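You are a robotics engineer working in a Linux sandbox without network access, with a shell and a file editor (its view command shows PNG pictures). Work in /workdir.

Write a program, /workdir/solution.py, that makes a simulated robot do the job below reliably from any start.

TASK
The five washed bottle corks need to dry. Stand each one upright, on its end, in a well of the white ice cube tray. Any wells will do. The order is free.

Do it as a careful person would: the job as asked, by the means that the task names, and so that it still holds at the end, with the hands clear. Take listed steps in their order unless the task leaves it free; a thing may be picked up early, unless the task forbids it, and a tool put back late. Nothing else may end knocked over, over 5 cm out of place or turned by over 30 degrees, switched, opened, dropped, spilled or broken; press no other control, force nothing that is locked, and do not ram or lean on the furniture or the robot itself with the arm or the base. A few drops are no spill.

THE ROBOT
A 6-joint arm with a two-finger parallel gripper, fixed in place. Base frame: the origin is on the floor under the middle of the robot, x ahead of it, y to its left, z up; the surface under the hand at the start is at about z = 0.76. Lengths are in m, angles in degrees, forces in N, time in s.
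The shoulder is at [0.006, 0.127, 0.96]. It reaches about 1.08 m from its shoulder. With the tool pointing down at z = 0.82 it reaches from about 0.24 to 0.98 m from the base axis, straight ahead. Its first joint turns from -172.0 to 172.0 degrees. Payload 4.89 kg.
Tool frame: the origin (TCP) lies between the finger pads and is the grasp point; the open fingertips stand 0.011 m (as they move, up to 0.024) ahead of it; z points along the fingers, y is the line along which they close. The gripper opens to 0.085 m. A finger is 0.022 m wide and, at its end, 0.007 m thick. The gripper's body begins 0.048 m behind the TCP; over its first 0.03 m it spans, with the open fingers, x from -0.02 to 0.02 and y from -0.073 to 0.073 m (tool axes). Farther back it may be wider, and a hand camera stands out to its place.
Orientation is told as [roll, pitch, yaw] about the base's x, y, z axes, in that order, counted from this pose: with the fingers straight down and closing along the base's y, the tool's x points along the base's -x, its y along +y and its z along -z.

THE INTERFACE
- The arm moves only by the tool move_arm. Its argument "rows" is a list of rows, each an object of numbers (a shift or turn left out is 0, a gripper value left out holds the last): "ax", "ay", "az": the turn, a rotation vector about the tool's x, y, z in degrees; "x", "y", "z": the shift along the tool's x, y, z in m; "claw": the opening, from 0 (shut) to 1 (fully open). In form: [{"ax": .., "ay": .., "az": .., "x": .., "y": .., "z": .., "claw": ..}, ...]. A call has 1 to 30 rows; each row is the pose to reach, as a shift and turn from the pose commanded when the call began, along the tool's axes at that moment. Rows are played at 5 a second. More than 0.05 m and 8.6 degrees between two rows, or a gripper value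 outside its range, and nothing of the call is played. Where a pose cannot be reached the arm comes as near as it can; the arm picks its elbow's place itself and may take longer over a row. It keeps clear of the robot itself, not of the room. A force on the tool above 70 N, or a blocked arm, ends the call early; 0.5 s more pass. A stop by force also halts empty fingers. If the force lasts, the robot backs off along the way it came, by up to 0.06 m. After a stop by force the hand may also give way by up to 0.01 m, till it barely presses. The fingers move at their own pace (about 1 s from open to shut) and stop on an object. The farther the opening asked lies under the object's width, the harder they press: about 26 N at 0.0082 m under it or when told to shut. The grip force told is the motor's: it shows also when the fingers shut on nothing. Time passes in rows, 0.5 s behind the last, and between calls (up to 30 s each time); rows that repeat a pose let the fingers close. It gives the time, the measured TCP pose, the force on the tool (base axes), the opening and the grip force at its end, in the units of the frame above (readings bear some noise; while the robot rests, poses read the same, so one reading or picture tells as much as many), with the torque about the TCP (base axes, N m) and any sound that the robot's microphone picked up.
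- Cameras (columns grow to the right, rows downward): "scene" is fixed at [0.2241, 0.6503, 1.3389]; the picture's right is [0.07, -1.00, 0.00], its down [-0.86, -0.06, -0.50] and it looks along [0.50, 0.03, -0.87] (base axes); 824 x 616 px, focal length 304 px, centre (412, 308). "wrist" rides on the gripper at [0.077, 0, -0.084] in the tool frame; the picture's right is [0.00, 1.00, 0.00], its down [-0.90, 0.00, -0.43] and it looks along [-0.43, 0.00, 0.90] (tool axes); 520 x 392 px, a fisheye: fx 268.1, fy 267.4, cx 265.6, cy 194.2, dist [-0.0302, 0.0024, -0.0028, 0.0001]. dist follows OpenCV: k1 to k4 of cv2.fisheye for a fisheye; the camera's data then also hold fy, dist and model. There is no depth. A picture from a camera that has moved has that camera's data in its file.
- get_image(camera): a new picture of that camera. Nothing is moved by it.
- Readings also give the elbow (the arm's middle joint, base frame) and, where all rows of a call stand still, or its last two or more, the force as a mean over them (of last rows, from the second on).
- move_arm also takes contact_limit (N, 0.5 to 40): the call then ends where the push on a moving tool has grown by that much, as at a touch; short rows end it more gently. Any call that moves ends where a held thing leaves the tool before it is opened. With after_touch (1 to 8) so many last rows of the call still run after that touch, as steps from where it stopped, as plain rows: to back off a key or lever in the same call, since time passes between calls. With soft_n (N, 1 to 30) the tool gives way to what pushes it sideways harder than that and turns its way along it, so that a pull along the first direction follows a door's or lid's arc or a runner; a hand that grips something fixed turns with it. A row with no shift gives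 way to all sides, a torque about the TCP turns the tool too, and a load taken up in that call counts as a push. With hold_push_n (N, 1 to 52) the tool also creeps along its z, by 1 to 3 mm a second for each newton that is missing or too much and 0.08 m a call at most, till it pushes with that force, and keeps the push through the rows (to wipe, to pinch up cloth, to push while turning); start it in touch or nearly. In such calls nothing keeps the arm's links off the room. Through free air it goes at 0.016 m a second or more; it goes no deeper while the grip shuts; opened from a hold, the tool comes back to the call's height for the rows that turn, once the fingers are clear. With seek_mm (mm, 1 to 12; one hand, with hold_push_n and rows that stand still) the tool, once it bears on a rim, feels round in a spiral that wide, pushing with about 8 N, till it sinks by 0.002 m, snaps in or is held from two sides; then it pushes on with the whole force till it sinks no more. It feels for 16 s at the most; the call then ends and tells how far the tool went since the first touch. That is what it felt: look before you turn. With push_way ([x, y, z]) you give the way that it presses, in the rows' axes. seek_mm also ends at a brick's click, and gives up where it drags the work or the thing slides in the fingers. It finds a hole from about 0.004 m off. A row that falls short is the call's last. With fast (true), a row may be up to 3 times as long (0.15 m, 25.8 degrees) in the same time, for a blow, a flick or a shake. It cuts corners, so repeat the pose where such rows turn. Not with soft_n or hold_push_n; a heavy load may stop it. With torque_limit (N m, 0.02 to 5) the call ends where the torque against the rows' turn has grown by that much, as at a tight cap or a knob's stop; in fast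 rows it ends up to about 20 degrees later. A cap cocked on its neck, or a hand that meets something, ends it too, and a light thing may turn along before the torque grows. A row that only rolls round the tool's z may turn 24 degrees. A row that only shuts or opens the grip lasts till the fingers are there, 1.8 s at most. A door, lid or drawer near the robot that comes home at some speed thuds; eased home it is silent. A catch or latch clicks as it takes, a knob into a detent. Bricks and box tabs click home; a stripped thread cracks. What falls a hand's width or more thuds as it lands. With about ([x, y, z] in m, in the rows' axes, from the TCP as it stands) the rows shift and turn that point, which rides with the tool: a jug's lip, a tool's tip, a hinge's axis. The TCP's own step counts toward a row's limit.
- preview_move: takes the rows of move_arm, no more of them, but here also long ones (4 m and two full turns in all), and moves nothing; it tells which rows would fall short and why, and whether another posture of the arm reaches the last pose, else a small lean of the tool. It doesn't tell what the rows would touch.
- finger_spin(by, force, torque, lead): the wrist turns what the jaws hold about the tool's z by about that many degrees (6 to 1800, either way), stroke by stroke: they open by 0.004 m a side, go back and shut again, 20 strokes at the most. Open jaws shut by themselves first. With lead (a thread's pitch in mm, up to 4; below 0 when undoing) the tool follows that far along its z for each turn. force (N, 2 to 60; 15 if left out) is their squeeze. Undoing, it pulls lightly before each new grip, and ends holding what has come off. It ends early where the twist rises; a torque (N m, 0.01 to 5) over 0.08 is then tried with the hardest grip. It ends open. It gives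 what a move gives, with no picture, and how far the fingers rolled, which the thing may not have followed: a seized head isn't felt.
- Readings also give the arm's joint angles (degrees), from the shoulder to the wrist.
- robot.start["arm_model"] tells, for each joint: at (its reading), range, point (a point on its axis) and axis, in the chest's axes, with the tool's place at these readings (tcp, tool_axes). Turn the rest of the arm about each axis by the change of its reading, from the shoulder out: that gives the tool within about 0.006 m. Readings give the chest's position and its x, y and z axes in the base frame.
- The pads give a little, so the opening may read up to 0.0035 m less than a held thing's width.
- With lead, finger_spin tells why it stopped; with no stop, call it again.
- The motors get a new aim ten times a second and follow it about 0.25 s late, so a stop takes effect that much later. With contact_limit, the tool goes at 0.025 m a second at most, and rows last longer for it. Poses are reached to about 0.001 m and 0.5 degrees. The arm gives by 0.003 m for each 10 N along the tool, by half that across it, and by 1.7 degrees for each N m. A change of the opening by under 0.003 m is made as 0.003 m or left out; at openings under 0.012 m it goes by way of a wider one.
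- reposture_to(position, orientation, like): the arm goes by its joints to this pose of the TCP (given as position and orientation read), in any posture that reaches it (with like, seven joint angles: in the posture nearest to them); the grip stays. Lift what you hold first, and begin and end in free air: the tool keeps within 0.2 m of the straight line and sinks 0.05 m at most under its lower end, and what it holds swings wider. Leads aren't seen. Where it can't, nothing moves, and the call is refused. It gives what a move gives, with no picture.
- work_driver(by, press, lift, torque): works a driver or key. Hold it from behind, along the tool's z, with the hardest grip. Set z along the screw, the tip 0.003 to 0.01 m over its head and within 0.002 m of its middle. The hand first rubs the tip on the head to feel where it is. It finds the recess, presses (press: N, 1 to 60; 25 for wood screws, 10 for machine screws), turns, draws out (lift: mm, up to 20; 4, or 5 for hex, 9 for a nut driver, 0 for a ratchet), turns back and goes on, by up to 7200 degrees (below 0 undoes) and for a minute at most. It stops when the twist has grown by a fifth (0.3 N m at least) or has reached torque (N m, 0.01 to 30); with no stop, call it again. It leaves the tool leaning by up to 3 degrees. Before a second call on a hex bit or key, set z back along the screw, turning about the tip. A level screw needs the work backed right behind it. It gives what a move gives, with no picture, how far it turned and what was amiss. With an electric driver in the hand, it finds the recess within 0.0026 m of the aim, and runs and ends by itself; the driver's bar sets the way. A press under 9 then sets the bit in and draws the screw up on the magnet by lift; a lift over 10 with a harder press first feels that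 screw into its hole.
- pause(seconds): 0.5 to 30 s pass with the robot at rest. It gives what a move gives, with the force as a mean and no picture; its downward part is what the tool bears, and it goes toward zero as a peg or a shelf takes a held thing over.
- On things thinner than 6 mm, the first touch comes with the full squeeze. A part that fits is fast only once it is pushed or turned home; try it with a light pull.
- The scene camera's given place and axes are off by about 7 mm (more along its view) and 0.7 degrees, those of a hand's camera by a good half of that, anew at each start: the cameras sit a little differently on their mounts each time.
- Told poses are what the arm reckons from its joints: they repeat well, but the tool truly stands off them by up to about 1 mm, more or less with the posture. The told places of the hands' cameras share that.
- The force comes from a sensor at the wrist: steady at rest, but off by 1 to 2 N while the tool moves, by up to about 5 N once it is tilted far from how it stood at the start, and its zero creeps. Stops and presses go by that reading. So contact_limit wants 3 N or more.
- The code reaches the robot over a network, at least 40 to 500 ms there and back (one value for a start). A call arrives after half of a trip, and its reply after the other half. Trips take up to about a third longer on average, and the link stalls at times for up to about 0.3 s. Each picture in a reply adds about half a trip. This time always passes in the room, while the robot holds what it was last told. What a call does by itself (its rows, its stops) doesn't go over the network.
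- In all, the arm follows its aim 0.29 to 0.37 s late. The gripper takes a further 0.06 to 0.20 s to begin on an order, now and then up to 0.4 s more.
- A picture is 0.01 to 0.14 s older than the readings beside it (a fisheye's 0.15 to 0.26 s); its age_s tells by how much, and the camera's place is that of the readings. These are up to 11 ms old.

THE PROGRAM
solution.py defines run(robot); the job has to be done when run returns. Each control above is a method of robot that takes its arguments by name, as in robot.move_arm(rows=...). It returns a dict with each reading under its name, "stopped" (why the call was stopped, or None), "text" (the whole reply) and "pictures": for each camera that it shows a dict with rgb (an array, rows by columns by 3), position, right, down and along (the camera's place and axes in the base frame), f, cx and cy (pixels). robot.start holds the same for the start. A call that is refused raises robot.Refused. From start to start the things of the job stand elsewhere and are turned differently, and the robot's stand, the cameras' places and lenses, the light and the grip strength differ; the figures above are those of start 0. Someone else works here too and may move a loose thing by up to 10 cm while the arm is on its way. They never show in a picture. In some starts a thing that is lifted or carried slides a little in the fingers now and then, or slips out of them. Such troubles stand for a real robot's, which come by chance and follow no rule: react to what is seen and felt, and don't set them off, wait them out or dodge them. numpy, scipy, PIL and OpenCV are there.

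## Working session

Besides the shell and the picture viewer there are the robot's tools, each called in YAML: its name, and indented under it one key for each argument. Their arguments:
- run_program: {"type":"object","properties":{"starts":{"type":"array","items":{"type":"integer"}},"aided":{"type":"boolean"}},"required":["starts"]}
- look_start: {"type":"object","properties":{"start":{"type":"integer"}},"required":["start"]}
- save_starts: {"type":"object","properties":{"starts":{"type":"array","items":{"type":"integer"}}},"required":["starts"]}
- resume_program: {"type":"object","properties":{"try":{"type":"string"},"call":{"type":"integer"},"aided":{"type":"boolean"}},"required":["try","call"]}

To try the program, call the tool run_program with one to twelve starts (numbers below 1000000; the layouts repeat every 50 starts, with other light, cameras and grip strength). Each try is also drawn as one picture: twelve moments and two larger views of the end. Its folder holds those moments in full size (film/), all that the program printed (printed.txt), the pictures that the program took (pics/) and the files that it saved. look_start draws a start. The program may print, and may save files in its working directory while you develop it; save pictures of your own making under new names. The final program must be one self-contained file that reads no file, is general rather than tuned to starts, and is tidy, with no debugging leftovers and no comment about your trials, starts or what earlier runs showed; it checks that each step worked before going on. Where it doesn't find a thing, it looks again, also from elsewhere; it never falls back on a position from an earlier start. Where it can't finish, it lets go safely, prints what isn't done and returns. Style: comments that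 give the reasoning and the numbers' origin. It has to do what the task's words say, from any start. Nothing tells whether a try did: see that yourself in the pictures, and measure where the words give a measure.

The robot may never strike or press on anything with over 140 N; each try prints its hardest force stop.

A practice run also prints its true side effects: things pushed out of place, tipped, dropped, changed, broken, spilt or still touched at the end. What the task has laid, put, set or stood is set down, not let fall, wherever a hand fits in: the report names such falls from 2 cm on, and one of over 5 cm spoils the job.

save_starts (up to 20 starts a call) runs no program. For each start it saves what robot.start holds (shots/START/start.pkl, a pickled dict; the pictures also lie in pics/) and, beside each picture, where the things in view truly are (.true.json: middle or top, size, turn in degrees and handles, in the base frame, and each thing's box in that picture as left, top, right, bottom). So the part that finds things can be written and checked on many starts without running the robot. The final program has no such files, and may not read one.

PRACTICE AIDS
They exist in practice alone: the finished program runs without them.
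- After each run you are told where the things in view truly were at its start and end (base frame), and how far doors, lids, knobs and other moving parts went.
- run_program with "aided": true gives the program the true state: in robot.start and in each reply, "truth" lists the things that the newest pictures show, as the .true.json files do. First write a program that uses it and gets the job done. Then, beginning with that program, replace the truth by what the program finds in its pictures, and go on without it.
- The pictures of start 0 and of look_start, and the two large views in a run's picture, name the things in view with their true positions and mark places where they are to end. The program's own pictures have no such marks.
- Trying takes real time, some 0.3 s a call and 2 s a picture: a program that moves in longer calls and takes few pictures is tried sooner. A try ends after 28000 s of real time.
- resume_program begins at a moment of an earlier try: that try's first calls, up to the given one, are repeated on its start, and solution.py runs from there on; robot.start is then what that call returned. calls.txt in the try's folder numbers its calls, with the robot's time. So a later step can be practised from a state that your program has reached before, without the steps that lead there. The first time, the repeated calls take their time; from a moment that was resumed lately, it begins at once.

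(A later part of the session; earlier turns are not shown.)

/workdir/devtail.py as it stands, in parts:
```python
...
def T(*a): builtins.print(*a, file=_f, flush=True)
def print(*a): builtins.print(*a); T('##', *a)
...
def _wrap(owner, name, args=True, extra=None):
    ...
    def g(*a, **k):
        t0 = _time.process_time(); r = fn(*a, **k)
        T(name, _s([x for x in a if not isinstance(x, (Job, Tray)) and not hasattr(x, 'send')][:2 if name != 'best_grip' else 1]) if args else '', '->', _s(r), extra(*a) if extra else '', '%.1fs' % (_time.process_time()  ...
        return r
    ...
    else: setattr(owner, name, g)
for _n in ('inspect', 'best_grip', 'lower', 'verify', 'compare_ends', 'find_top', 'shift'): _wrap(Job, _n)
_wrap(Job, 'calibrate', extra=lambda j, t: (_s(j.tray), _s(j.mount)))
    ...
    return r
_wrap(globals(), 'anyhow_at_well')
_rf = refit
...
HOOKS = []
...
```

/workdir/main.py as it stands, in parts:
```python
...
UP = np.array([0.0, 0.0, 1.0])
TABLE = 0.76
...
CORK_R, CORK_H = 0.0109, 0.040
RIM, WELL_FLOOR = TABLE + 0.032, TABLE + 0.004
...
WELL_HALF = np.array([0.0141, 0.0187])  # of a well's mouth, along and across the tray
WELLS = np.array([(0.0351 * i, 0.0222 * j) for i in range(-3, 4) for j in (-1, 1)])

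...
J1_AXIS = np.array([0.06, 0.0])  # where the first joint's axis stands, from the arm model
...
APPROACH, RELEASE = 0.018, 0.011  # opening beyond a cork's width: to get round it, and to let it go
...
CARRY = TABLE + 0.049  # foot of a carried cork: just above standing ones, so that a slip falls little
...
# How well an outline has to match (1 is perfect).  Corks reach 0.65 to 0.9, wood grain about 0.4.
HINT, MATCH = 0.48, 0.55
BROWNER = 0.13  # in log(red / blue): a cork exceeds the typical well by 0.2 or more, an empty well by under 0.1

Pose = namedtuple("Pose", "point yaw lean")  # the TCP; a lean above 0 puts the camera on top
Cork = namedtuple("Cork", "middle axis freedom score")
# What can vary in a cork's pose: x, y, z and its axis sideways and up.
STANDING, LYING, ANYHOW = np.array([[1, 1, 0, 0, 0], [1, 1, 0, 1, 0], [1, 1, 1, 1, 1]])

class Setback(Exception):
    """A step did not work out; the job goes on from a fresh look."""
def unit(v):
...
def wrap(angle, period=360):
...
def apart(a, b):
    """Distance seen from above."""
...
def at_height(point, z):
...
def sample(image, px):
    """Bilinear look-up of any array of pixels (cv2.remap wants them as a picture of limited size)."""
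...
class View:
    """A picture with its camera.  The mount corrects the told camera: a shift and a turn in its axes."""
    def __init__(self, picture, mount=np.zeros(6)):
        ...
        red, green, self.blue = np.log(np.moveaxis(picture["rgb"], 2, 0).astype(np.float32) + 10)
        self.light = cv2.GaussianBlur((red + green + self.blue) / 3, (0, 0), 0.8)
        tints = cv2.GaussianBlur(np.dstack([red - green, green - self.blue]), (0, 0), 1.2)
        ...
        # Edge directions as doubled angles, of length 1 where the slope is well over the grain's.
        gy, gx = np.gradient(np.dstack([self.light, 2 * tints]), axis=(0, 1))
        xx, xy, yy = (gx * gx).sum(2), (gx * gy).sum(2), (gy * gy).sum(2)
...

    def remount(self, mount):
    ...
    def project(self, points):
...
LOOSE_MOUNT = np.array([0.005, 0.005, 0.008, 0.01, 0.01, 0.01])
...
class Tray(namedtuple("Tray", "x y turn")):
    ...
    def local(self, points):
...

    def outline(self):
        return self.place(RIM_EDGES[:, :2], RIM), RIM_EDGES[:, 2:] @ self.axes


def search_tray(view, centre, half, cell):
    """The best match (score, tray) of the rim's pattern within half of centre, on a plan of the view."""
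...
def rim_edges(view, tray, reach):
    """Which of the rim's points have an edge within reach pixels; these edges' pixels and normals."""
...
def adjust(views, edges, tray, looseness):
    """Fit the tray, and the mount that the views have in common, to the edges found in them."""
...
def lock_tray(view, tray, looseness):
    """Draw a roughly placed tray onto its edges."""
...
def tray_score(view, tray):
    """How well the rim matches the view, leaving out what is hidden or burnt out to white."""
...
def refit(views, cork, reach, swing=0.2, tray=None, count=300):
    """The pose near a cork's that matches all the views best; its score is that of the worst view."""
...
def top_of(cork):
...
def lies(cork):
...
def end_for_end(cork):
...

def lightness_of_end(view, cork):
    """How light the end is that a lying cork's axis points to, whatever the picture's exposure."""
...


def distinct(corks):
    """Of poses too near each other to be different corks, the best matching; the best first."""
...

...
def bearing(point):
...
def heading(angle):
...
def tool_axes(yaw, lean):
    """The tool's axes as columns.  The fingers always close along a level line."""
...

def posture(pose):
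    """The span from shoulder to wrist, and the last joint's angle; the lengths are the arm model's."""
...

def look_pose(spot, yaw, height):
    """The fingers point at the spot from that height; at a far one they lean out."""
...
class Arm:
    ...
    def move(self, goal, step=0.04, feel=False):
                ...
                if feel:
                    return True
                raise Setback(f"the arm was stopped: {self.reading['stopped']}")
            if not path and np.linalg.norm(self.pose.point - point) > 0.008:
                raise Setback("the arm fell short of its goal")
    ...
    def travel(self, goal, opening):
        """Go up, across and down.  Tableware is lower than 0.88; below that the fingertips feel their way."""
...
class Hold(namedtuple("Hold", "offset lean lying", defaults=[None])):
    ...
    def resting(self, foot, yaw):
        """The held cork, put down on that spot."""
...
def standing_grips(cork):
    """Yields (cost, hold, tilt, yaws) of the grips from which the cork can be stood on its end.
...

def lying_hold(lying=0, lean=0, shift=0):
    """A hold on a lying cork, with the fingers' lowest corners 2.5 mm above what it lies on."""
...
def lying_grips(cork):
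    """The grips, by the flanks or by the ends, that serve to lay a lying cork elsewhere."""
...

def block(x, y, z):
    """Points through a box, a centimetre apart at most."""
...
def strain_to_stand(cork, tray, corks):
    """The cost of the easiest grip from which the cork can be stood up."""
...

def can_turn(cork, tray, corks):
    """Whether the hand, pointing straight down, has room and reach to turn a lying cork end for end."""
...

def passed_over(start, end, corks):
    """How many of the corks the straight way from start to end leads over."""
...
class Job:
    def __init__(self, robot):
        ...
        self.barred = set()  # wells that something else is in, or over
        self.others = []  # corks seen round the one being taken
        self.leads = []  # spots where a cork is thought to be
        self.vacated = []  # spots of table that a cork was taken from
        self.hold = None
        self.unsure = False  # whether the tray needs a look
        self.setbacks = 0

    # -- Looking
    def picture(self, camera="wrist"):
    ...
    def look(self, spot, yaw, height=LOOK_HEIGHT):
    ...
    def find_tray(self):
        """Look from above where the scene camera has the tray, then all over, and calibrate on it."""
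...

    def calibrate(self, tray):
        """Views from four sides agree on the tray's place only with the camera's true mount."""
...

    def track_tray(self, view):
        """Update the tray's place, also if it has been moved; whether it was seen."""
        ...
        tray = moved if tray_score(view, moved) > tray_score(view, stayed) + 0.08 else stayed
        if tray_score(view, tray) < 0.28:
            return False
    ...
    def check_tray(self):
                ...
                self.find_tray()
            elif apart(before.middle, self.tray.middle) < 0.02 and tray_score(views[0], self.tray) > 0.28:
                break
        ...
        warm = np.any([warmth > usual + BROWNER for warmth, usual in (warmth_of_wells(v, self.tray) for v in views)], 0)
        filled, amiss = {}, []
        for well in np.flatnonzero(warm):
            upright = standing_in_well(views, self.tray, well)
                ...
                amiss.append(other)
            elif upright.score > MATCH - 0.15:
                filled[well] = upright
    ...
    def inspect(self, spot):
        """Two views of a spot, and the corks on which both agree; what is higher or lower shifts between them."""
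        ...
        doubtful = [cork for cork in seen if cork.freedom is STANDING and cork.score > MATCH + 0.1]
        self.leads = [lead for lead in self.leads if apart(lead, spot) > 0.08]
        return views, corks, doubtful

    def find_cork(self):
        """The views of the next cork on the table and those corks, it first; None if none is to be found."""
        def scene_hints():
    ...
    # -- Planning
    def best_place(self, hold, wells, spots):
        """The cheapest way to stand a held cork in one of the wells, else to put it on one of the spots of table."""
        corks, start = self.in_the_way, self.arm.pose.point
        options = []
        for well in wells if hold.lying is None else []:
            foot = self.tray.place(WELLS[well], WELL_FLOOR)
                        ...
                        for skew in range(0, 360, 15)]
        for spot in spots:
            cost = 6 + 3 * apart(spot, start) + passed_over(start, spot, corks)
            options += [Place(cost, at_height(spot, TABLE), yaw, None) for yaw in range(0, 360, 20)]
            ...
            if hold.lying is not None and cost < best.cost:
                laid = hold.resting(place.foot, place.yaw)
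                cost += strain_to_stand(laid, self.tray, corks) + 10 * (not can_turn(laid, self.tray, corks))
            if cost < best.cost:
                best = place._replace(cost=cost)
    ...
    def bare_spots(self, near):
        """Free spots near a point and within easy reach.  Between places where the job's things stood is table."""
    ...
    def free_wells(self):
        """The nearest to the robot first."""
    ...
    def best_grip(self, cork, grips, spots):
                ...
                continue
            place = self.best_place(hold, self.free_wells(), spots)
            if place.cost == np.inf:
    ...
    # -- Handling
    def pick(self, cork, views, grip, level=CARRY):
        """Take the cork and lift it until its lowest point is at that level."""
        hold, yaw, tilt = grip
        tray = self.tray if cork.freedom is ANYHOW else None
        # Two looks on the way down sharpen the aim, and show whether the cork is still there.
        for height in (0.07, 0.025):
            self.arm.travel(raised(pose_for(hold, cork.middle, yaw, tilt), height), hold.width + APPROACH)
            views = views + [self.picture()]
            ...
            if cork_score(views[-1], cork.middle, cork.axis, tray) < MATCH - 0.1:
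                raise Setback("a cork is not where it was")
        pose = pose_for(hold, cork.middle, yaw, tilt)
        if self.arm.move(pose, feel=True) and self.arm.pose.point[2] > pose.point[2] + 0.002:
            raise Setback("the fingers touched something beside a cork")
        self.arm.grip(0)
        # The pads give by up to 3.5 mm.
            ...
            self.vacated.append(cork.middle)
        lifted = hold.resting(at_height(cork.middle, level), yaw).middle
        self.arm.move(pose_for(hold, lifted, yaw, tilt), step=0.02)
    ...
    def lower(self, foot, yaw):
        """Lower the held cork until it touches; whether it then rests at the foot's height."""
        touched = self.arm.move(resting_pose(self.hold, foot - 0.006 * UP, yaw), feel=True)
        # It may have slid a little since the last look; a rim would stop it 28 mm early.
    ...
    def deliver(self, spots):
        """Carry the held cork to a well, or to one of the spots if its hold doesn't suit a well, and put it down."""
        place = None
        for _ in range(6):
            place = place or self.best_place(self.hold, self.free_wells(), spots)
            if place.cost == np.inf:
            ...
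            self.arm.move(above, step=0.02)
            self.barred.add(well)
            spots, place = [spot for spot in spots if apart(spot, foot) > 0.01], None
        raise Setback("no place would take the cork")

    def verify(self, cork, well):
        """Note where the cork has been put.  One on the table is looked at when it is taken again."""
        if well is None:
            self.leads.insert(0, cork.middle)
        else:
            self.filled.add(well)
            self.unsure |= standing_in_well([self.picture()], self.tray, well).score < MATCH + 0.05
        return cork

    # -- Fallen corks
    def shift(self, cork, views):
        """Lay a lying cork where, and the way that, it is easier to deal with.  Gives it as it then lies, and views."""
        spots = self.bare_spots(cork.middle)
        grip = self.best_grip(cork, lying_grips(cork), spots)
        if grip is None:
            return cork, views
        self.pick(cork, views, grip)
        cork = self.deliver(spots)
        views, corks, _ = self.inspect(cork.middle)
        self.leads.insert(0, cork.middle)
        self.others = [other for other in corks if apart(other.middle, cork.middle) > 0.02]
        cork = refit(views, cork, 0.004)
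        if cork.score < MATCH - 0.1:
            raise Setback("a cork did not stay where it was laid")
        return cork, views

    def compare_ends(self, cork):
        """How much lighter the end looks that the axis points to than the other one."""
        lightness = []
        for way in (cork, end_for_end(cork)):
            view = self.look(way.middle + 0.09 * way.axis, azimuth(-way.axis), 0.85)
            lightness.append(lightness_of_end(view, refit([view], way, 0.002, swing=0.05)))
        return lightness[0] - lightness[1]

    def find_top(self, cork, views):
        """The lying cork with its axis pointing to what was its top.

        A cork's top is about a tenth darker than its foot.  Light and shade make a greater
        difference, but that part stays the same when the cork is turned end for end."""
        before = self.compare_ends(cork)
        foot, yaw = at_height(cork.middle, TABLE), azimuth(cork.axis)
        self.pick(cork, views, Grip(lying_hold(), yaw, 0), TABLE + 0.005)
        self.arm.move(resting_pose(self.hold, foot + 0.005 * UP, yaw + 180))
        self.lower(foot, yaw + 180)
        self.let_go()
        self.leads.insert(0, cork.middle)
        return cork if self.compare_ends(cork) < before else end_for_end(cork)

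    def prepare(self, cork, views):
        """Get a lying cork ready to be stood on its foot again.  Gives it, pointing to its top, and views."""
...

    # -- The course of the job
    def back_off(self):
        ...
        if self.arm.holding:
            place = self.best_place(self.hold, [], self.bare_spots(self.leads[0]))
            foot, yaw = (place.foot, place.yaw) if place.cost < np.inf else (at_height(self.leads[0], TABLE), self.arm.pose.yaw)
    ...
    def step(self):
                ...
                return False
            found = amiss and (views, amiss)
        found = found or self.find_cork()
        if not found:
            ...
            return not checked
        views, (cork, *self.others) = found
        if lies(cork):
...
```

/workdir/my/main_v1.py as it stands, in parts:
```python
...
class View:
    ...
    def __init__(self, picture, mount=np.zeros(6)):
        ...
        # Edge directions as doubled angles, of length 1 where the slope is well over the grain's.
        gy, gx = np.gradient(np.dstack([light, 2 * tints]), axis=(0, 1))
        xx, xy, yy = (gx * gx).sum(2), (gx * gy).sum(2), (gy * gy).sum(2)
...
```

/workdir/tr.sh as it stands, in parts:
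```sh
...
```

View /workdir/my/a.png

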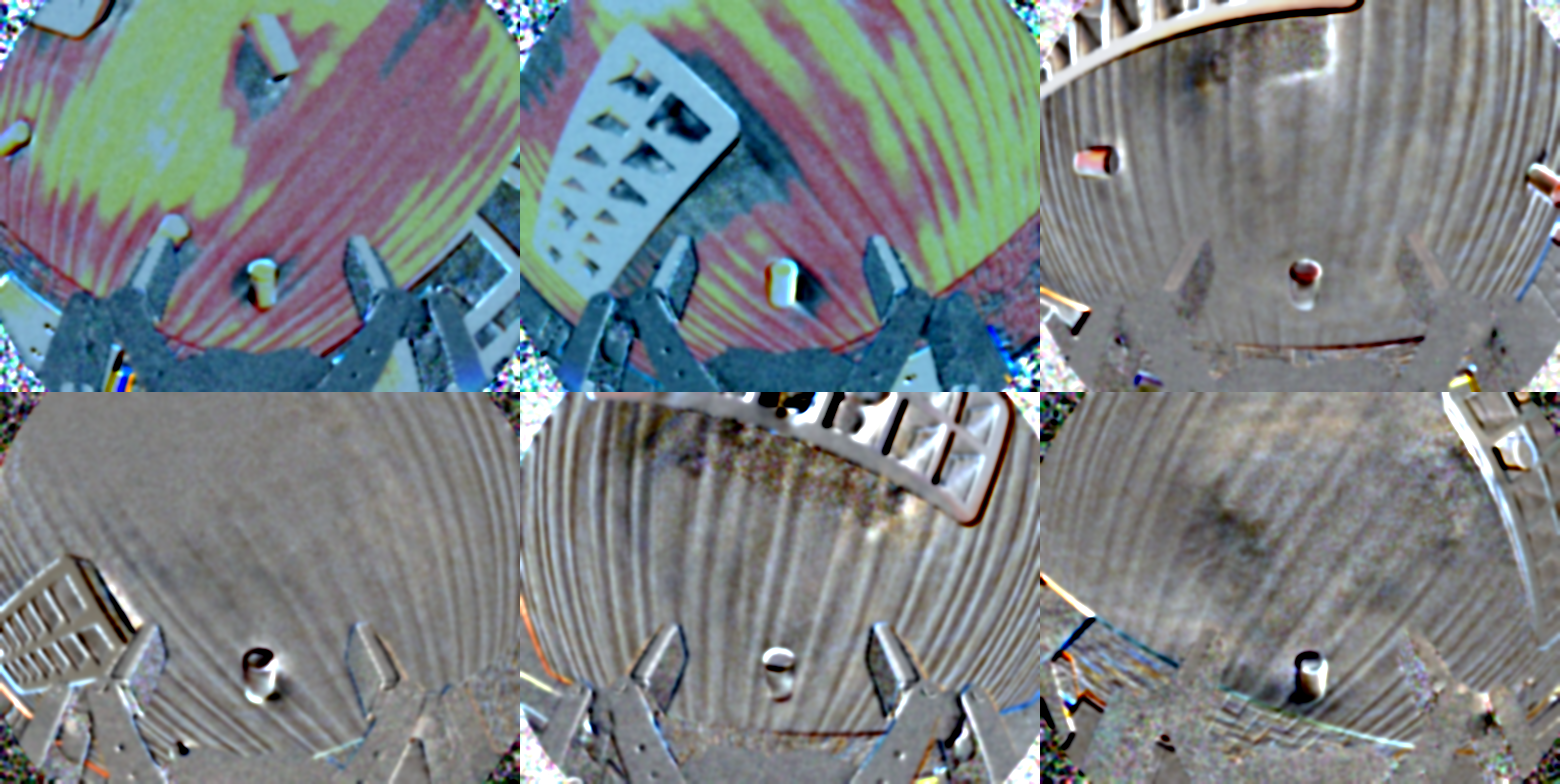

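```bash
cd /workdir && grep -n -B12 -A1 "no place would" runs/016_start29/trace.txt | grep -v TRUE | cut -c1-230; echo; grep -B2 "fell short" runs/016_start29/trace.txt | cut -c1-330; echo; ./tr.sh 016_start29 200 | grep -A14 "no place would" | cut -c1-200; grep calibrate runs/016_start29/trace.txt
```

```text
573-  mv#414 3 t1145 [0.3217, 0.3049, 0.8549] [-0.4, 50.6, 160.0] j6 -111.6 w 0.0228 F   
574-  mv#415 23 t1151 [0.3223, 0.3045, 0.8002] [0.5, 50.2, 160.2] j6 -111.1 w 0.0228 F [-0.3, -0.7, -0.2]  
575-lower ([0.3401 0.2980 0.7600], 160) -> False  0.0s
576-  mv#416 7 t1153 [0.3221, 0.3039, 0.8554] [-0.4, 50.7, 159.5] j6 -111.1 w 0.0228 F   
577-  mv#417 5 t1155 [0.2615, 0.3307, 0.8553] [0.3, 50.4, 160.6] j6 -96.3 w 0.0228 F   
578-  pic 87 wrist
580-see_hold (V87) -> None ([-0.0080 0.0000 0.0315], 50.422, None) 0.0s
581-  mv#419 3 t1156 [0.2624, 0.3303, 0.8548] [0.3, 50.4, 160.1] j6 -95.7 w 0.0228 F   
582-  mv#420 23 t1162 [0.2618, 0.33, 0.8002] [-0.5, 50.3, 159.5] j6 -95.6 w 0.0228 F [0.2, -0.5, -0.1]  
583-lower ([0.2798 0.3237 0.7600], 160) -> False  0.0s
584-  mv#421 7 t1164 [0.2616, 0.3304, 0.8549] [0.3, 50.4, 160.1] j6 -95.6 w 0.0228 F   
585:## Setback: no place would take the cork.
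586-  mv#422 10 t1167 [0.2844, 0.4296, 0.8559] [0.1, 50.4, -159.6] j6 -151.4 w 0.0228 F   

inspect ([0.4097 0.0854 0.7800]) -> ((V153, V154), (), ())  3.4s
  mv#627 21 t1767 [0.1936, 0.2187, 0.9898] [0.0, 0.1, 86.0] j6 -58.8 w 0.0852 F   ["out of reach, approached as far as the arm can: row 10 (row 10: the arm would meet the robot's body; short by 0.019 m and 1.0 degrees)"]
## Setback: the arm fell short of its goal.
--
  pic 155 scene
  mv#630 24 t1772 [0.1947, 0.2205, 1.0597] [0.0, 0.0, 86.0] j6 -58.7 w 0.0852 F   ["out of reach, approached as far as the arm can: row 2 (row 2: the arm would meet the robot's body; short by 0.012 m and 1.0 degrees)"]
## Setback: the arm fell short of its goal.

## Setback: no place would take the cork.
lower ([.303 .436 .760], 200) -> False  0.0s
track_tray (V89) -> True ('(0.421, 0.587, 0.110)', '0.94') 0.2s
  well 1 (V88, V89) C([.312 .597 .784] t0 S 0.39) [0.39 0.31] [0.63 0.39]
anyhow_at_well ((V88, V89), 1) -> C([.320 .592 .804] t13 A 0.64)  0.8s
  well 5 (V88, V89) C([.383 .604 .784] t0 S 0.54) [0.39 0.23] [0.54 0.64]
anyhow_at_well ((V88, V89), 5) -> C([.384 .600 .782] t12 A 0.69)  0.8s
check_tray () -> ((V88, V89), (C([.320 .592 .804] t13 A 0.64))) {np.int64(5)} 1.9s
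best_grip (C([.320 .592 .804] t13 A 0.64)) -> (([.002 .000 .035], -12.865, None), 13.398, 12.865)  3.3s
  close (V88, V89, V90) C([.319 .593 .802] t16 A 0.42) 0.42
## Setback: a cork is not where it was.
track_tray (V92) -> True ('(0.421, 0.587, 0.111)', '0.94') 0.2s
  well 1 (V91, V92) C([.313 .596 .784] t0 S 0.45) [0.41 0.28] [0.62 0.45]
anyhow_at_well ((V91, V92), 1) -> C([.313 .595 .790] t10 A 0.68)  0.8s
  well 5 (V91, V92) C([.384 .604 .784] t0 S 0.46) [0.36 0.21] [0.46 0.62]
calibrate () -> True ('(0.420, 0.586, 0.112)', '[-0.0021 -0.0001 -0.0079 -0.0010 -0.0263 0.0258]') 2.1s
```

```bash
cd /workdir && python runpics.py 016_start29 3 4 5 6 15 16 17 18 1 && python - <<'E'
from PIL import Image
im=Image.open('/workdir/my/a.png'); print(im.size); im.resize((im.width*2//3,im.height*2//3)).save('/workdir/my/a.png')
E
python -c "
import pickle; m=pickle.load(open('/workdir/my/mounts.pkl','rb')); print(type(m), list(m)[:50] if hasattr(m,'keys') else ''); print(m.get(29))"; grep calibrate runs/010_start29/trace.txt runs/009_start29/trace.txt; cat data.py | head -40
```

```text
(2472, 1848)
<class 'dict'> [1, 2, 3, 4, 5, 6, 7, 8, 9, 10, 11, 12, 13, 14, 15, 16, 17, 106, 111, 112, 122, 129, 136]
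None
runs/010_start29/trace.txt:calibrate () -> True ('(0.420, 0.586, 0.080)', '[0.0029 -0.0006 -0.0073 0.0026 -0.0037 -0.0002]') 2.0s
runs/009_start29/trace.txt:calibrate () -> True ('(0.420, 0.586, 0.079)', '[0.0029 -0.0004 -0.0073 0.0016 -0.0035 -0.0004]') 2.4s
import pickle, glob, re, json, numpy as np
def logs(pats=('runs/005_*','runs/006_*')):
    out={}
    for p in pats:
        for d in sorted(glob.glob(p)):
            try: out[int(re.search(r'start(\d+)',d).group(1))]=pickle.load(open(d+'/log.pkl','rb'))
            except FileNotFoundError: pass
    return dict(sorted(out.items()))
def shot(s):
    d=pickle.load(open(f'shots/{s}/start.pkl','rb'))
    return d, json.load(open(f'shots/{s}/pics/000_scene.true.json'))['things']
```

View /workdir/my/a.png

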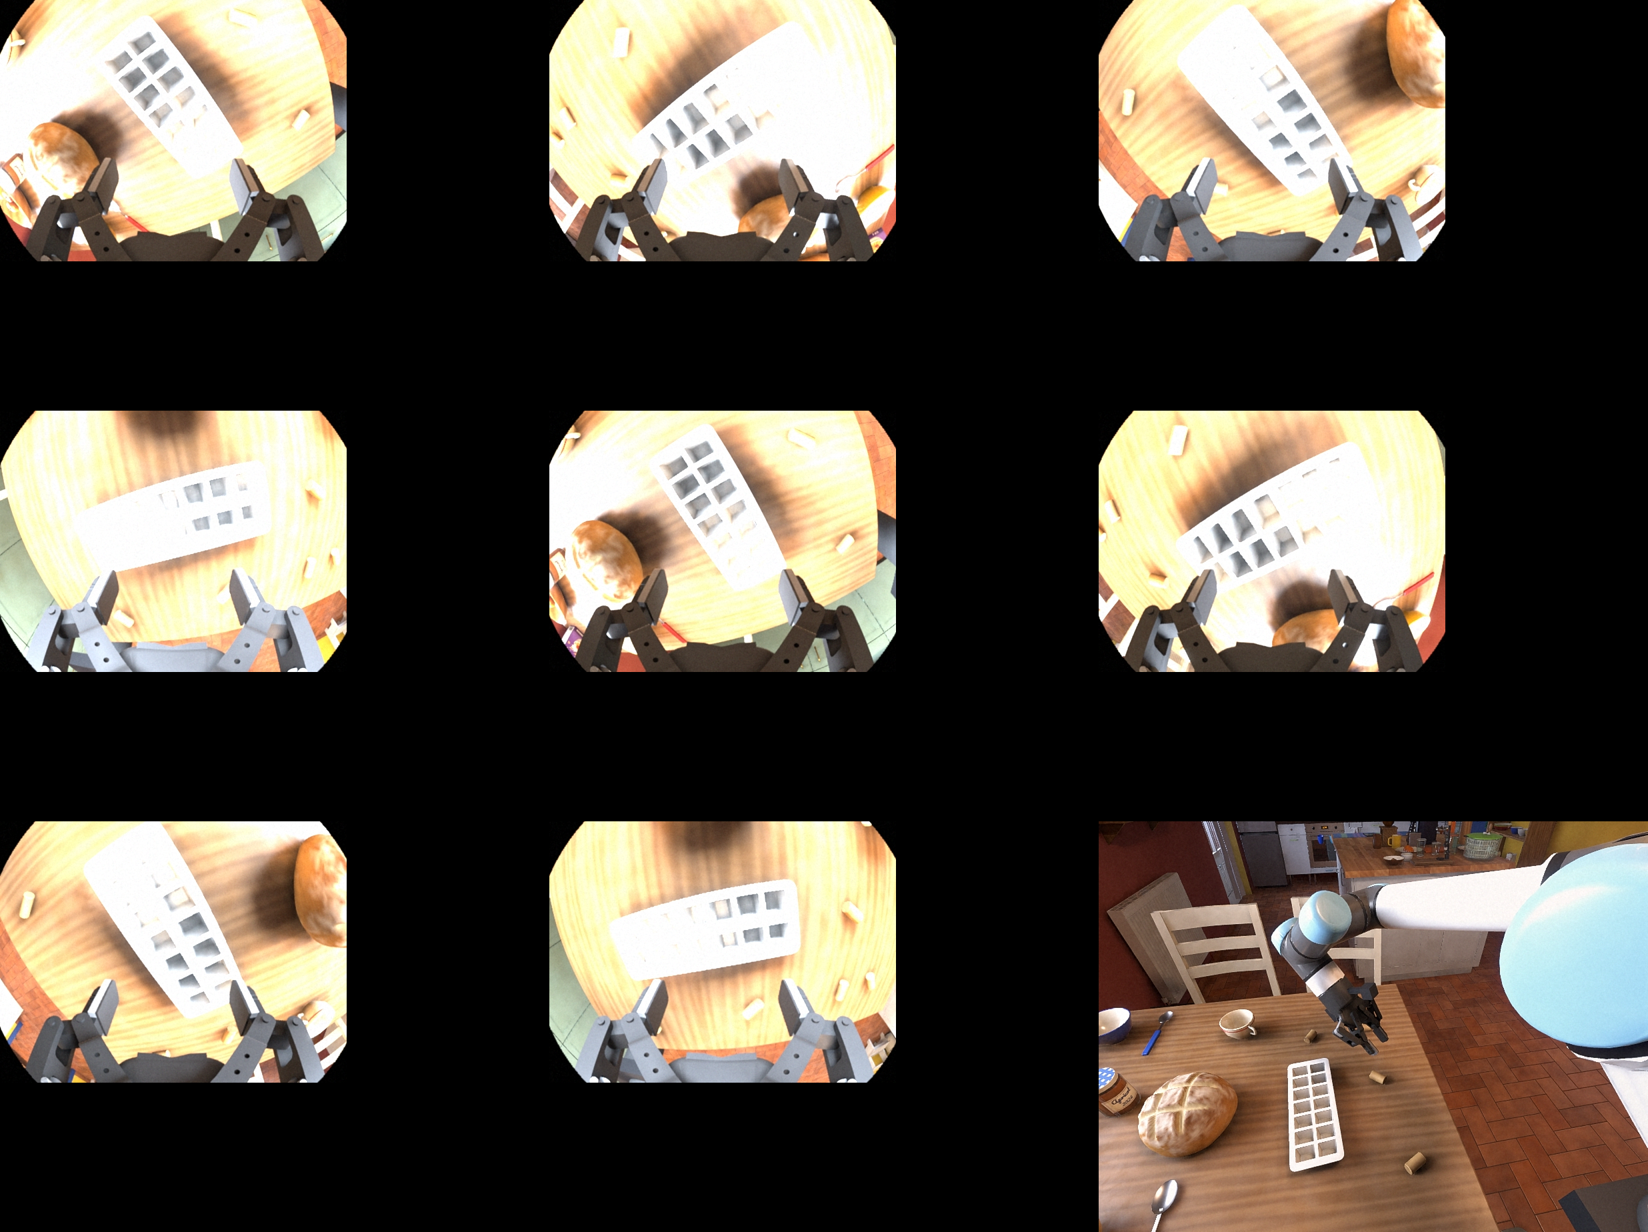

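```bash
cd /workdir && cat > v9.py <<'E'
from main import *
import runpics as rp
np.set_printoptions(linewidth=200,suppress=True,precision=4)
for run,sets in (('016_start29',(3,9,15)),('010_start29',(3,))):
  P=rp.pics(run)
  for n0 in sets:
    tray=Tray(.419,.586,.07); print(run,n0)
    for n in range(n0,n0+4):
        view=View(P[n]); matches=[]
        for ahead in (-0.012, 0, 0.012):
            view.remount(np.array([0, 0, ahead, 0, 0, 0]))
            matches.append((*search_tray(view, tray.middle, 0.06, 0.002), view.mount))
        sc, found, mount = max(matches, key=lambda match: match[0])
        view.remount(mount)
        tray = lock_tray(view, found._replace(turn=tray.turn + wrap(found.turn - tray.turn, np.pi)), LOOSE_MOUNT)
        print('  ',n,'%.2f'%sc,np.array(found),np.array(tray),view.mount,'%.2f'%tray_score(view,tray),P[n]['rgb'].mean().round())
E
python v9.py
```

```text
016_start29 3
   3 0.47 [0.423  0.588  0.1047] [0.4232 0.5863 0.0776] [ 0.     -0.0006 -0.0088 -0.0071 -0.0077 -0.0033] 0.94 189.0
   4 0.33 [0.4232 0.5823 0.1047] [0.4212 0.5841 0.0771] [ 0.     -0.0007 -0.0078 -0.     -0.0055 -0.0025] 0.64 197.0
   5 0.35 [0.4172 0.5821 0.1047] [0.4196 0.5819 0.0785] [-0.      0.0006 -0.0065  0.0074 -0.0004 -0.0002] 0.72 189.0
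   6 0.24 [0.4516 0.5919 0.0524] [0.4527 0.5894 0.0786] [ 0.     -0.001  -0.0064  0.0033 -0.0097 -0.0015] 0.53 213.0
016_start29 9
   9 0.51 [0.423  0.588  0.1047] [0.4232 0.5849 0.0797] [-0.     -0.0005 -0.0088 -0.0096 -0.009  -0.0028] 0.94 189.0
   10 0.40 [0.4572 0.5869 0.1047] [0.4563 0.5874 0.0771] [-0.     -0.0004 -0.0078  0.0017 -0.0072 -0.003 ] 0.61 195.0
   11 0.28 [0.4163 0.5814 0.1047] [0.4188 0.5827 0.0784] [-0.      0.0007 -0.0066  0.0036 -0.0034 -0.0015] 0.71 196.0
   12 0.29 [0.4528 0.5927 0.0524] [0.4562 0.5914 0.0743] [ 0.     -0.0007 -0.008  -0.0089 -0.0175 -0.0058] 0.75 203.0
016_start29 15
   15 0.49 [0.423  0.588  0.1047] [0.4229 0.586  0.0781] [ 0.     -0.0005 -0.0085 -0.008  -0.0093 -0.0039] 0.93 184.0
   16 0.43 [0.4229 0.584  0.1047] [0.4223 0.5847 0.0778] [-0.     -0.0007 -0.0071  0.0016 -0.0025 -0.0012] 0.87 189.0
   17 0.38 [0.4523 0.5847 0.1047] [0.4514 0.5839 0.0799] [ 0.      0.0005 -0.0085 -0.0052  0.009  -0.0015] 0.58 184.0
   18 0.30 [0.4154 0.5879 0.1047] [0.4171 0.5863 0.0779] [ 0.     -0.0007 -0.0073  0.0039 -0.0056 -0.0022] 0.76 197.0
010_start29 3
   3 0.53 [0.423  0.588  0.1047] [0.4228 0.5867 0.0784] [-0.     -0.0007 -0.0082 -0.0057 -0.0066 -0.0027] 0.94 183.0
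   4 0.40 [0.4228 0.5827 0.1047] [0.4217 0.5852 0.0781] [-0.     -0.0007 -0.007   0.0042 -0.0058 -0.0023] 0.76 191.0
   5 0.33 [0.4177 0.5812 0.1047] [0.4199 0.5813 0.0781] [ 0.      0.0007 -0.0063  0.009   0.0006  0.0003] 0.70 192.0
   6 0.32 [0.4159 0.5853 0.1047] [0.4166 0.5843 0.0795] [-0.      0.0006 -0.0058  0.0066 -0.0052 -0.0013] 0.87 200.0
```

```bash
cd /workdir && cp main.py my/main_v2.py && python - <<'E'
s=open('main.py').read()
def rep(a,b,n=1):
    global s
    assert s.count(a)==n,(a,s.count(a))
    s=s.replace(a,b)
def cut(a,b,new):
    global s
    i=s.index(a); j=s.index(b,i); s=s[:i]+new+s[j:]

rep('''WELLS = np.array([(0.0351 * i, 0.0222 * j)''','''PITCH = 0.0351
WELLS = np.array([(PITCH * i, 0.0222 * j)''')
rep('''        self.light = cv2.GaussianBlur((red''','''        light = cv2.GaussianBlur((red''')
rep('np.dstack([self.light, 2 * tints])','np.dstack([light, 2 * tints])')
rep('''    def outline(self):
''','''    def in_step_with(self, other):
        """The same pattern, turned end for end and moved by whole wells so as to come nearest to the other."""
        steps = round(self.local(other.middle)[0] / PITCH)
        x, y, _ = self.place(np.array([steps * PITCH, 0]), RIM)
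        return Tray(x, y, other.turn + wrap(self.turn - other.turn, np.pi))

    def outline(self):
''')
cut('    def calibrate(self, tray):','    def track_tray(self','''    def calibrate(self, guess):
        """Views from four sides agree on the tray's place only with the camera's true mount."""
        views, found = [], []
        for turn, height in ((90, 0.95), (0, 0.9), (-90, 0.9), (-160, 0.92)):
            view = self.look(guess.middle, bearing(guess.middle) + turn + self.variation / 2, height)
            matches = []
            for ahead in (-0.012, 0, 0.012):  # an error along the view scales the pattern
                view.remount(np.array([0, 0, ahead, 0, 0, 0]))
                matches.append((*search_tray(view, guess.middle, 0.06, 0.002), view.mount))
            _, tray, mount = max(matches, key=lambda match: match[0])
            view.remount(mount)
            found.append(lock_tray(view, tray, LOOSE_MOUNT))
            views.append(view)
            if tray_score(view, found[-1]) < TRAY_MATCH:
                return False
        # In glare a single view may be out by a well, so the views decide on that together.
        choices = [[tray.in_step_with(choice) for tray in found] for choice in found]
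        found = max(choices, key=lambda trays: sum(map(tray_score, views, trays)))
        found = [lock_tray(view, tray, LOOSE_MOUNT) for view, tray in zip(views, found)]
        alone = list(map(tray_score, views, found))
        edges = [rim_edges(view, tray, 2.5) for view, tray in zip(views, found)]
        views[0].remount(np.zeros(6))
        tray = adjust(views, edges, found[0], LOOSE_MOUNT)
        if any(tray_score(view, tray) < 0.85 * score or apart(tray.middle, own.middle) > 0.02
               for view, own, score in zip(views, found, alone)):
            raise Setback("the views of the tray disagree")
        self.tray, self.mount = tray, views[0].mount
        return True

''')
s=s.replace('tray_score(view, tray) < 0.28','tray_score(view, tray) < TRAY_MATCH').replace('self.tray) > 0.28','self.tray) > TRAY_MATCH')
rep('''HINT, MATCH = 0.48, 0.55
''','''HINT, MATCH = 0.48, 0.55
TRAY_MATCH = 0.28  # the tray reaches 0.5 in glare and 0.9 otherwise, other things under 0.2
''')

# -- reach
cut('def posture(pose):','def look_pose(','''def wrist_of(pose):
    return pose.point - 0.242 * tool_axes(pose.yaw, pose.lean)[:, 2]


def posture(pose):
    """The span from shoulder to wrist, and the last joint's angle; the lengths are the arm model's."""
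    axes = tool_axes(pose.yaw, pose.lean)
    wrist = wrist_of(pose) - [*J1_AXIS, 0.96]
    first = np.arctan2(wrist[1], wrist[0]) - np.arcsin(min(1, 0.134 / np.hypot(wrist[0], wrist[1])))
    hinge = heading(np.degrees(first) + 90)
    link = unit(np.cross(axes[:, 2], hinge))
    span = np.linalg.norm(wrist - 0.134 * hinge - 0.1 * link)
    return span, np.degrees(np.arctan2(link @ axes[:, 1], -link @ axes[:, 0]))


def cramped(pose):
    """Within about 0.26 of the first axis, hand or wrist would meet the robot's own body."""
    return min(apart(pose.point, J1_AXIS), apart(wrist_of(pose), J1_AXIS)) < 0.29


def reachable(pose):
    """With some room left: the arm is straight at a span of 0.817, the last joint ends at 175."""
    span, roll = posture(pose)
    return span < 0.806 and abs(roll) < 168 and not cramped(pose)


def within_reach(pose):
    """The pose, moved out or in if it is too near the robot or too far from it."""
    outward = 0.001 * heading(bearing(pose.point))
    while cramped(pose):
        pose = pose._replace(point=pose.point + outward)
    while posture(pose)[0] > 0.81 and apart(pose.point, J1_AXIS) > 0.4:
        pose = pose._replace(point=pose.point - outward)
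    return pose


''')

# -- the ends
cut('def lightness_of_end(','def distinct(','''def change_of_top(before, after):
    """By how much (in logarithms) a standing cork's top is lighter in one (view, cork) than in another."""
    disc = np.mgrid[-1:1:21j, -1:1:21j].reshape(2, -1).T
    disc = np.pad(disc[np.linalg.norm(disc, axis=1) < 1], ((0, 0), (0, 1)))
    tops, tables = [], []
    for view, cork in (before, after):
        rgb = view.picture["rgb"].astype(np.float32)
        tops.append(sample(rgb, view.project(top_of(cork) + 0.75 * CORK_R * disc)))
        tables.append(sample(rgb, view.project(at_height(before[1].middle, TABLE) + 0.08 * disc)))
    # The table round it tells how the exposure has changed.
    exposure = np.log((tables[1] + 3) / (tables[0] + 3))[np.maximum(*tables) < 245]
    return np.log(tops[1].sum() / tops[0].sum()) - (np.median(exposure) if exposure.size else 0)


''')
cut('def can_turn(','def passed_over(','')
rep('''                laid = hold.resting(place.foot, place.yaw)
                cost += strain_to_stand(laid, self.tray, corks) + 10 * (not can_turn(laid, self.tray, corks))
''','''                cost += strain_to_stand(hold.resting(place.foot, place.yaw), self.tray, corks)
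''')
rep('def lying_hold(lying=0, lean=0, shift=0):','def lying_hold(lying, lean, shift=0):')
rep('''def block(x, y, z):''','''def tipping_grips():
    """The grips that serve to lay a standing cork down, with its axis then pointing to what was its foot."""
    yield 0, lying_hold(0, -40), 90, range(0, 360, 10)
    yield 0, lying_hold(180, 50), -90, range(0, 360, 10)


def block(x, y, z):''')
rep('''    def best_place(self, hold, wells, spots):
        """The cheapest way to stand a held cork in one of the wells, else to put it on one of the spots of table."""
''','''    def best_place(self, hold, spots):
        """The cheapest way to put a held cork on one of the spots of table or, given none, in a free well."""
''')
rep('for well in wells if hold.lying is None else []:','for well in self.free_wells() if spots is None else []:')
rep('''        for spot in spots:
            cost = 6 + 3''','''        for spot in spots or []:
            cost = 3''')
s=s.replace('self.best_place(hold, self.free_wells(), spots)','self.best_place(hold, spots)').replace('self.best_place(self.hold, self.free_wells(), spots)','self.best_place(self.hold, spots)')
rep('self.best_place(self.hold, [], self.bare_spots','self.best_place(self.hold, self.bare_spots')
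rep('''    def pick(self, cork, views, grip, level=CARRY):
        """Take the cork and lift it until its lowest point is at that level."""
''','''    def pick(self, cork, views, grip):
''')
rep('at_height(cork.middle, level), yaw).middle','at_height(cork.middle, CARRY), yaw).middle')
rep('''        for height in (0.07, 0.025):
''','''        looks = []
        for height in (0.07, 0.025):
''')
rep('''                raise Setback("a cork is not where it was")
''','''                raise Setback("a cork is not where it was")
            looks.append((self.arm.pose, views[-1]))
        if cork.freedom is STANDING and not self.upset:
            self.portrait = Portrait(cork, looks)
''')
rep('''Cork = namedtuple("Cork", "middle axis freedom score")
''','''Cork = namedtuple("Cork", "middle axis freedom score")
Portrait = namedtuple("Portrait", "cork looks")  # a cork as it stood; looks: the hand's poses, with their views
''')
rep('''        self.hold = None
''','''        self.hold = None
        self.portrait = None  # of the cork taken last
        self.upset = False  # whether that cork has fallen over and may be upside down
''')
rep('''foot - 0.006 * UP, yaw), feel=True)''','''foot - 0.015 * UP, yaw), feel=True)''')
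rep('''        """Carry the held cork to a well, or to one of the spots if its hold doesn't suit a well, and put it down."""''',
'''        """Put the held cork down on one of the spots or, given none, in a well.  Gives it as it should then be."""''')
rep('''            self.barred.add(well)
            spots, place = [spot for spot in spots if apart(spot, foot) > 0.01], None
''','''            if well is None:
                spots = [spot for spot in spots if apart(spot, foot) > 0.01]
            else:
                self.barred.add(well)
            place = None
''')
cut('    # -- Fallen corks','    # -- The course of the job','''    # -- Fallen corks
    def replace(self, cork, views, choices):
        """Put a cork on the table by the first (grips, spots) that will do.  Gives it as it then is, with views."""
        for grips, spots in choices:
            grip = self.best_grip(cork, grips, spots)
            if grip:
                break
        else:
            raise Setback("the hand cannot get at a cork")
        self.pick(cork, views, grip)
        cork = self.deliver(spots)
        views, _, _ = self.inspect(cork.middle)
        self.attend_to(cork)
        cork = refit(views, cork, 0.004)
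        if cork.score < MATCH - 0.05:
            raise Setback("a cork did not stay where it was put")
        return cork, views

    def stand_at(self, cork, views, spot):
        """Stand a cork on the spot, or as near as may be, with the end up that its axis points to."""
        for _ in range(4):
            standing = cork.freedom is STANDING
            if standing and apart(cork.middle, spot) < 0.01:
                break
            near = self.bare_spots(spot if standing else cork.middle)
            choices = [(standing_grips(cork), [spot]), (standing_grips(cork), near)]
            if lies(cork):
                # The wrist comes down on the side of the top, so that should not point away from the robot.
                awkward = strain_to_stand(cork, self.tray, self.in_the_way) > 9
                choices.insert(0 if awkward else 2, (lying_grips(cork), near))
            cork, views = self.replace(cork, views, choices)
        return cork, views

    def unlikeness(self, cork):
        """How much a standing cork's top differs from the portrait, seen as it was then."""
        changes = []
        for pose, earlier in self.portrait.looks:
            self.arm.travel(pose._replace(point=pose.point + cork.middle - self.portrait.cork.middle), 2 * CORK_R + APPROACH)
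            pairs = ((earlier, self.portrait.cork), (self.picture(), cork))
            changes.append(change_of_top(*((view, refit([view], seen, 0.002)) for view, seen in pairs)))
        return abs(np.mean(changes))

    def restore(self, cork, views):
        """Stand a fallen cork the same way up as before.

        Its ends differ only in shade, by a few percent, so it goes back into the light of its portrait.
        If it is unlike that, it is turned over, and back again should that be worse."""
        spot, seen = self.portrait.cork.middle, []
        while True:
            cork, views = self.stand_at(cork, views, spot)
            if len(seen) == 2 or apart(cork.middle, spot) > 0.01:
                return cork, views
            seen.append(self.unlikeness(cork))
            if seen[-1] < (seen[0] if len(seen) == 2 else ALIKE):
                return cork, views
            cork, views = self.replace(cork, views, [(tipping_grips(), self.bare_spots(spot))])

''')
rep('''BROWNER = ''','''ALIKE = 0.012  # two pictures of one end of a cork in the same light differ by less
BROWNER = ''')
cut('        views, (cork, *self.others) = found','        return True\n\n    def run','''        cork, views = found
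        self.attend_to(cork)
        if lies(cork):
            cork = min(cork, end_for_end(cork), key=lambda way: strain_to_stand(way, self.tray, self.in_the_way))
            self.upset = True
        elif cork.axis[2] < 0:
            cork = end_for_end(cork)
        # Either end is better than none: after many setbacks, a cork is just stood up.
        if self.upset and self.portrait and self.setbacks < 8:
            cork, views = self.restore(cork, views)
        self.upset = False
        grip = self.best_grip(cork, standing_grips(cork), None)
        if grip:
            self.pick(cork, views, grip)
            self.deliver(None)
        else:
            self.stand_at(cork, views, self.bare_spots(cork.middle)[0])
''')
rep('''            found = amiss and (views, amiss)
''','''            found = amiss and (amiss[0], views)
            self.others += amiss
''')
rep('''        """The views of the next cork on the table and those corks, it first; None if none is to be found."""''','''        """The next cork on the table, with its views; None if none is to be found."""''')
rep('''                return views, corks
        return None
''','''                return corks[0], views
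        return None

    def attend_to(self, cork):
        """Make it the cork that is being handled, and the first to be looked for after a setback."""
        self.others = [other for other in self.others if apart(other.middle, cork.middle) > 0.02]
        if cork.freedom is not ANYHOW:
            self.leads = [cork.middle] + [lead for lead in self.leads if apart(lead, cork.middle) > 0.02]
''')
rep('''        self.leads = [lead for lead in self.leads if apart(lead, spot) > 0.08]
''','''        self.leads = [lead for lead in self.leads if apart(lead, spot) > 0.08]
        self.others = distinct(corks + [other for other in self.others if apart(other.middle, spot) > 0.12])
''')
rep('''        self.others = []  # corks seen round the one being taken''','''        self.others = []  # loose corks seen so far, besides the one being handled''')
rep('''        filled, amiss = {}, []
''','''        self.others = [cork for cork in self.others if cork.freedom is not ANYHOW]
        filled, amiss = {}, []
''')
rep('''            elif upright.score > MATCH - 0.15:''','''            elif upright.score > MATCH - 0.15 or well in self.filled:''')
open('main.py','w').write(s)

s=open('devtail.py').read()
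s=s.replace("'compare_ends', 'find_top', 'shift')","'unlikeness', 'replace')")
s=s.replace("_wrap(globals(), 'anyhow_at_well')","_wrap(globals(), 'anyhow_at_well'); _wrap(globals(), 'change_of_top')")
s=s.replace("[:2 if name != 'best_grip' else 1]","[:1 if name in ('best_grip', 'replace') else 2]")
open('devtail.py','w').write(s)
E
cat > hook_ends.py <<'E'

def ends_test(p, j):
    """Practice only: portray each cork, then show the same end, the other end and the same end again."""
    j.find_tray()
    for i in range(4):
        try:
            cork, views = j.find_cork(); j.attend_to(cork); j.upset = False
            grip = j.best_grip(cork, standing_grips(cork), None)
            j.pick(cork, views, grip); j.upset = True; spot = j.portrait.cork.middle
            cork = j.deliver([spot]); views = j.inspect(spot)[0]; j.attend_to(cork); cork = refit(views, cork, .004)
            T('ENDS same', j.unlikeness(cork))
            for name in ('other', 'same')[:2 - i % 2]:
                cork, views = j.replace(cork, views, [(tipping_grips(), j.bare_spots(spot))])
                cork, views = j.stand_at(cork, views, spot)
                T('ENDS', name, j.unlikeness(cork))
            j.upset = False
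            j.pick(cork, views, j.best_grip(cork, standing_grips(cork), None)); j.deliver(None)
        except Setback as e:
            T('## ends', e); j.back_off()
            try: j.step()
            except Setback as e: T('## ends2', e); j.back_off()
HOOKS.append(ends_test)
E
cat main.py devtail.py hook_ends.py > solution.py; python -c "import solution" && cat > v10.py <<'E'
from main import *
import runpics as rp
np.set_printoptions(linewidth=200,suppress=True,precision=4)
class R: start={}
for run,sets in (('016_start29',(3,9,15)),('010_start29',(3,)),('010_start17',(3,))):
  P=rp.pics(run)
  for n0 in sets:
    j=Job(R()); it=iter(range(n0,n0+4)); j.look=lambda *a: View(P[next(it)])
    try: print(run,n0,j.calibrate(Tray(.419,.586,.07) if '29' in run else Tray(.9,-.26,.87)),np.array(j.tray),j.mount)
    except Setback as e: print(run,n0,e)
E
python v10.py
```

```text
016_start29 3 True [0.4195 0.5863 0.0784] [ 0.003  -0.0002 -0.0074  0.0017 -0.0034 -0.0009]
016_start29 9 True [0.4197 0.5862 0.0744] [ 0.0035 -0.0005 -0.0074  0.0021 -0.0012 -0.0041]
016_start29 15 True [0.4195 0.5862 0.0795] [ 0.0027 -0.0006 -0.0074  0.0024 -0.0048 -0.0003]
010_start29 3 True [0.4195 0.5862 0.0796] [ 0.0029 -0.0006 -0.0073  0.0027 -0.0037 -0.0002]
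010_start17 3 True [ 0.9054 -0.2599  0.8741] [-0.002  -0.0018  0.005  -0.0061  0.0021  0.0001]
```

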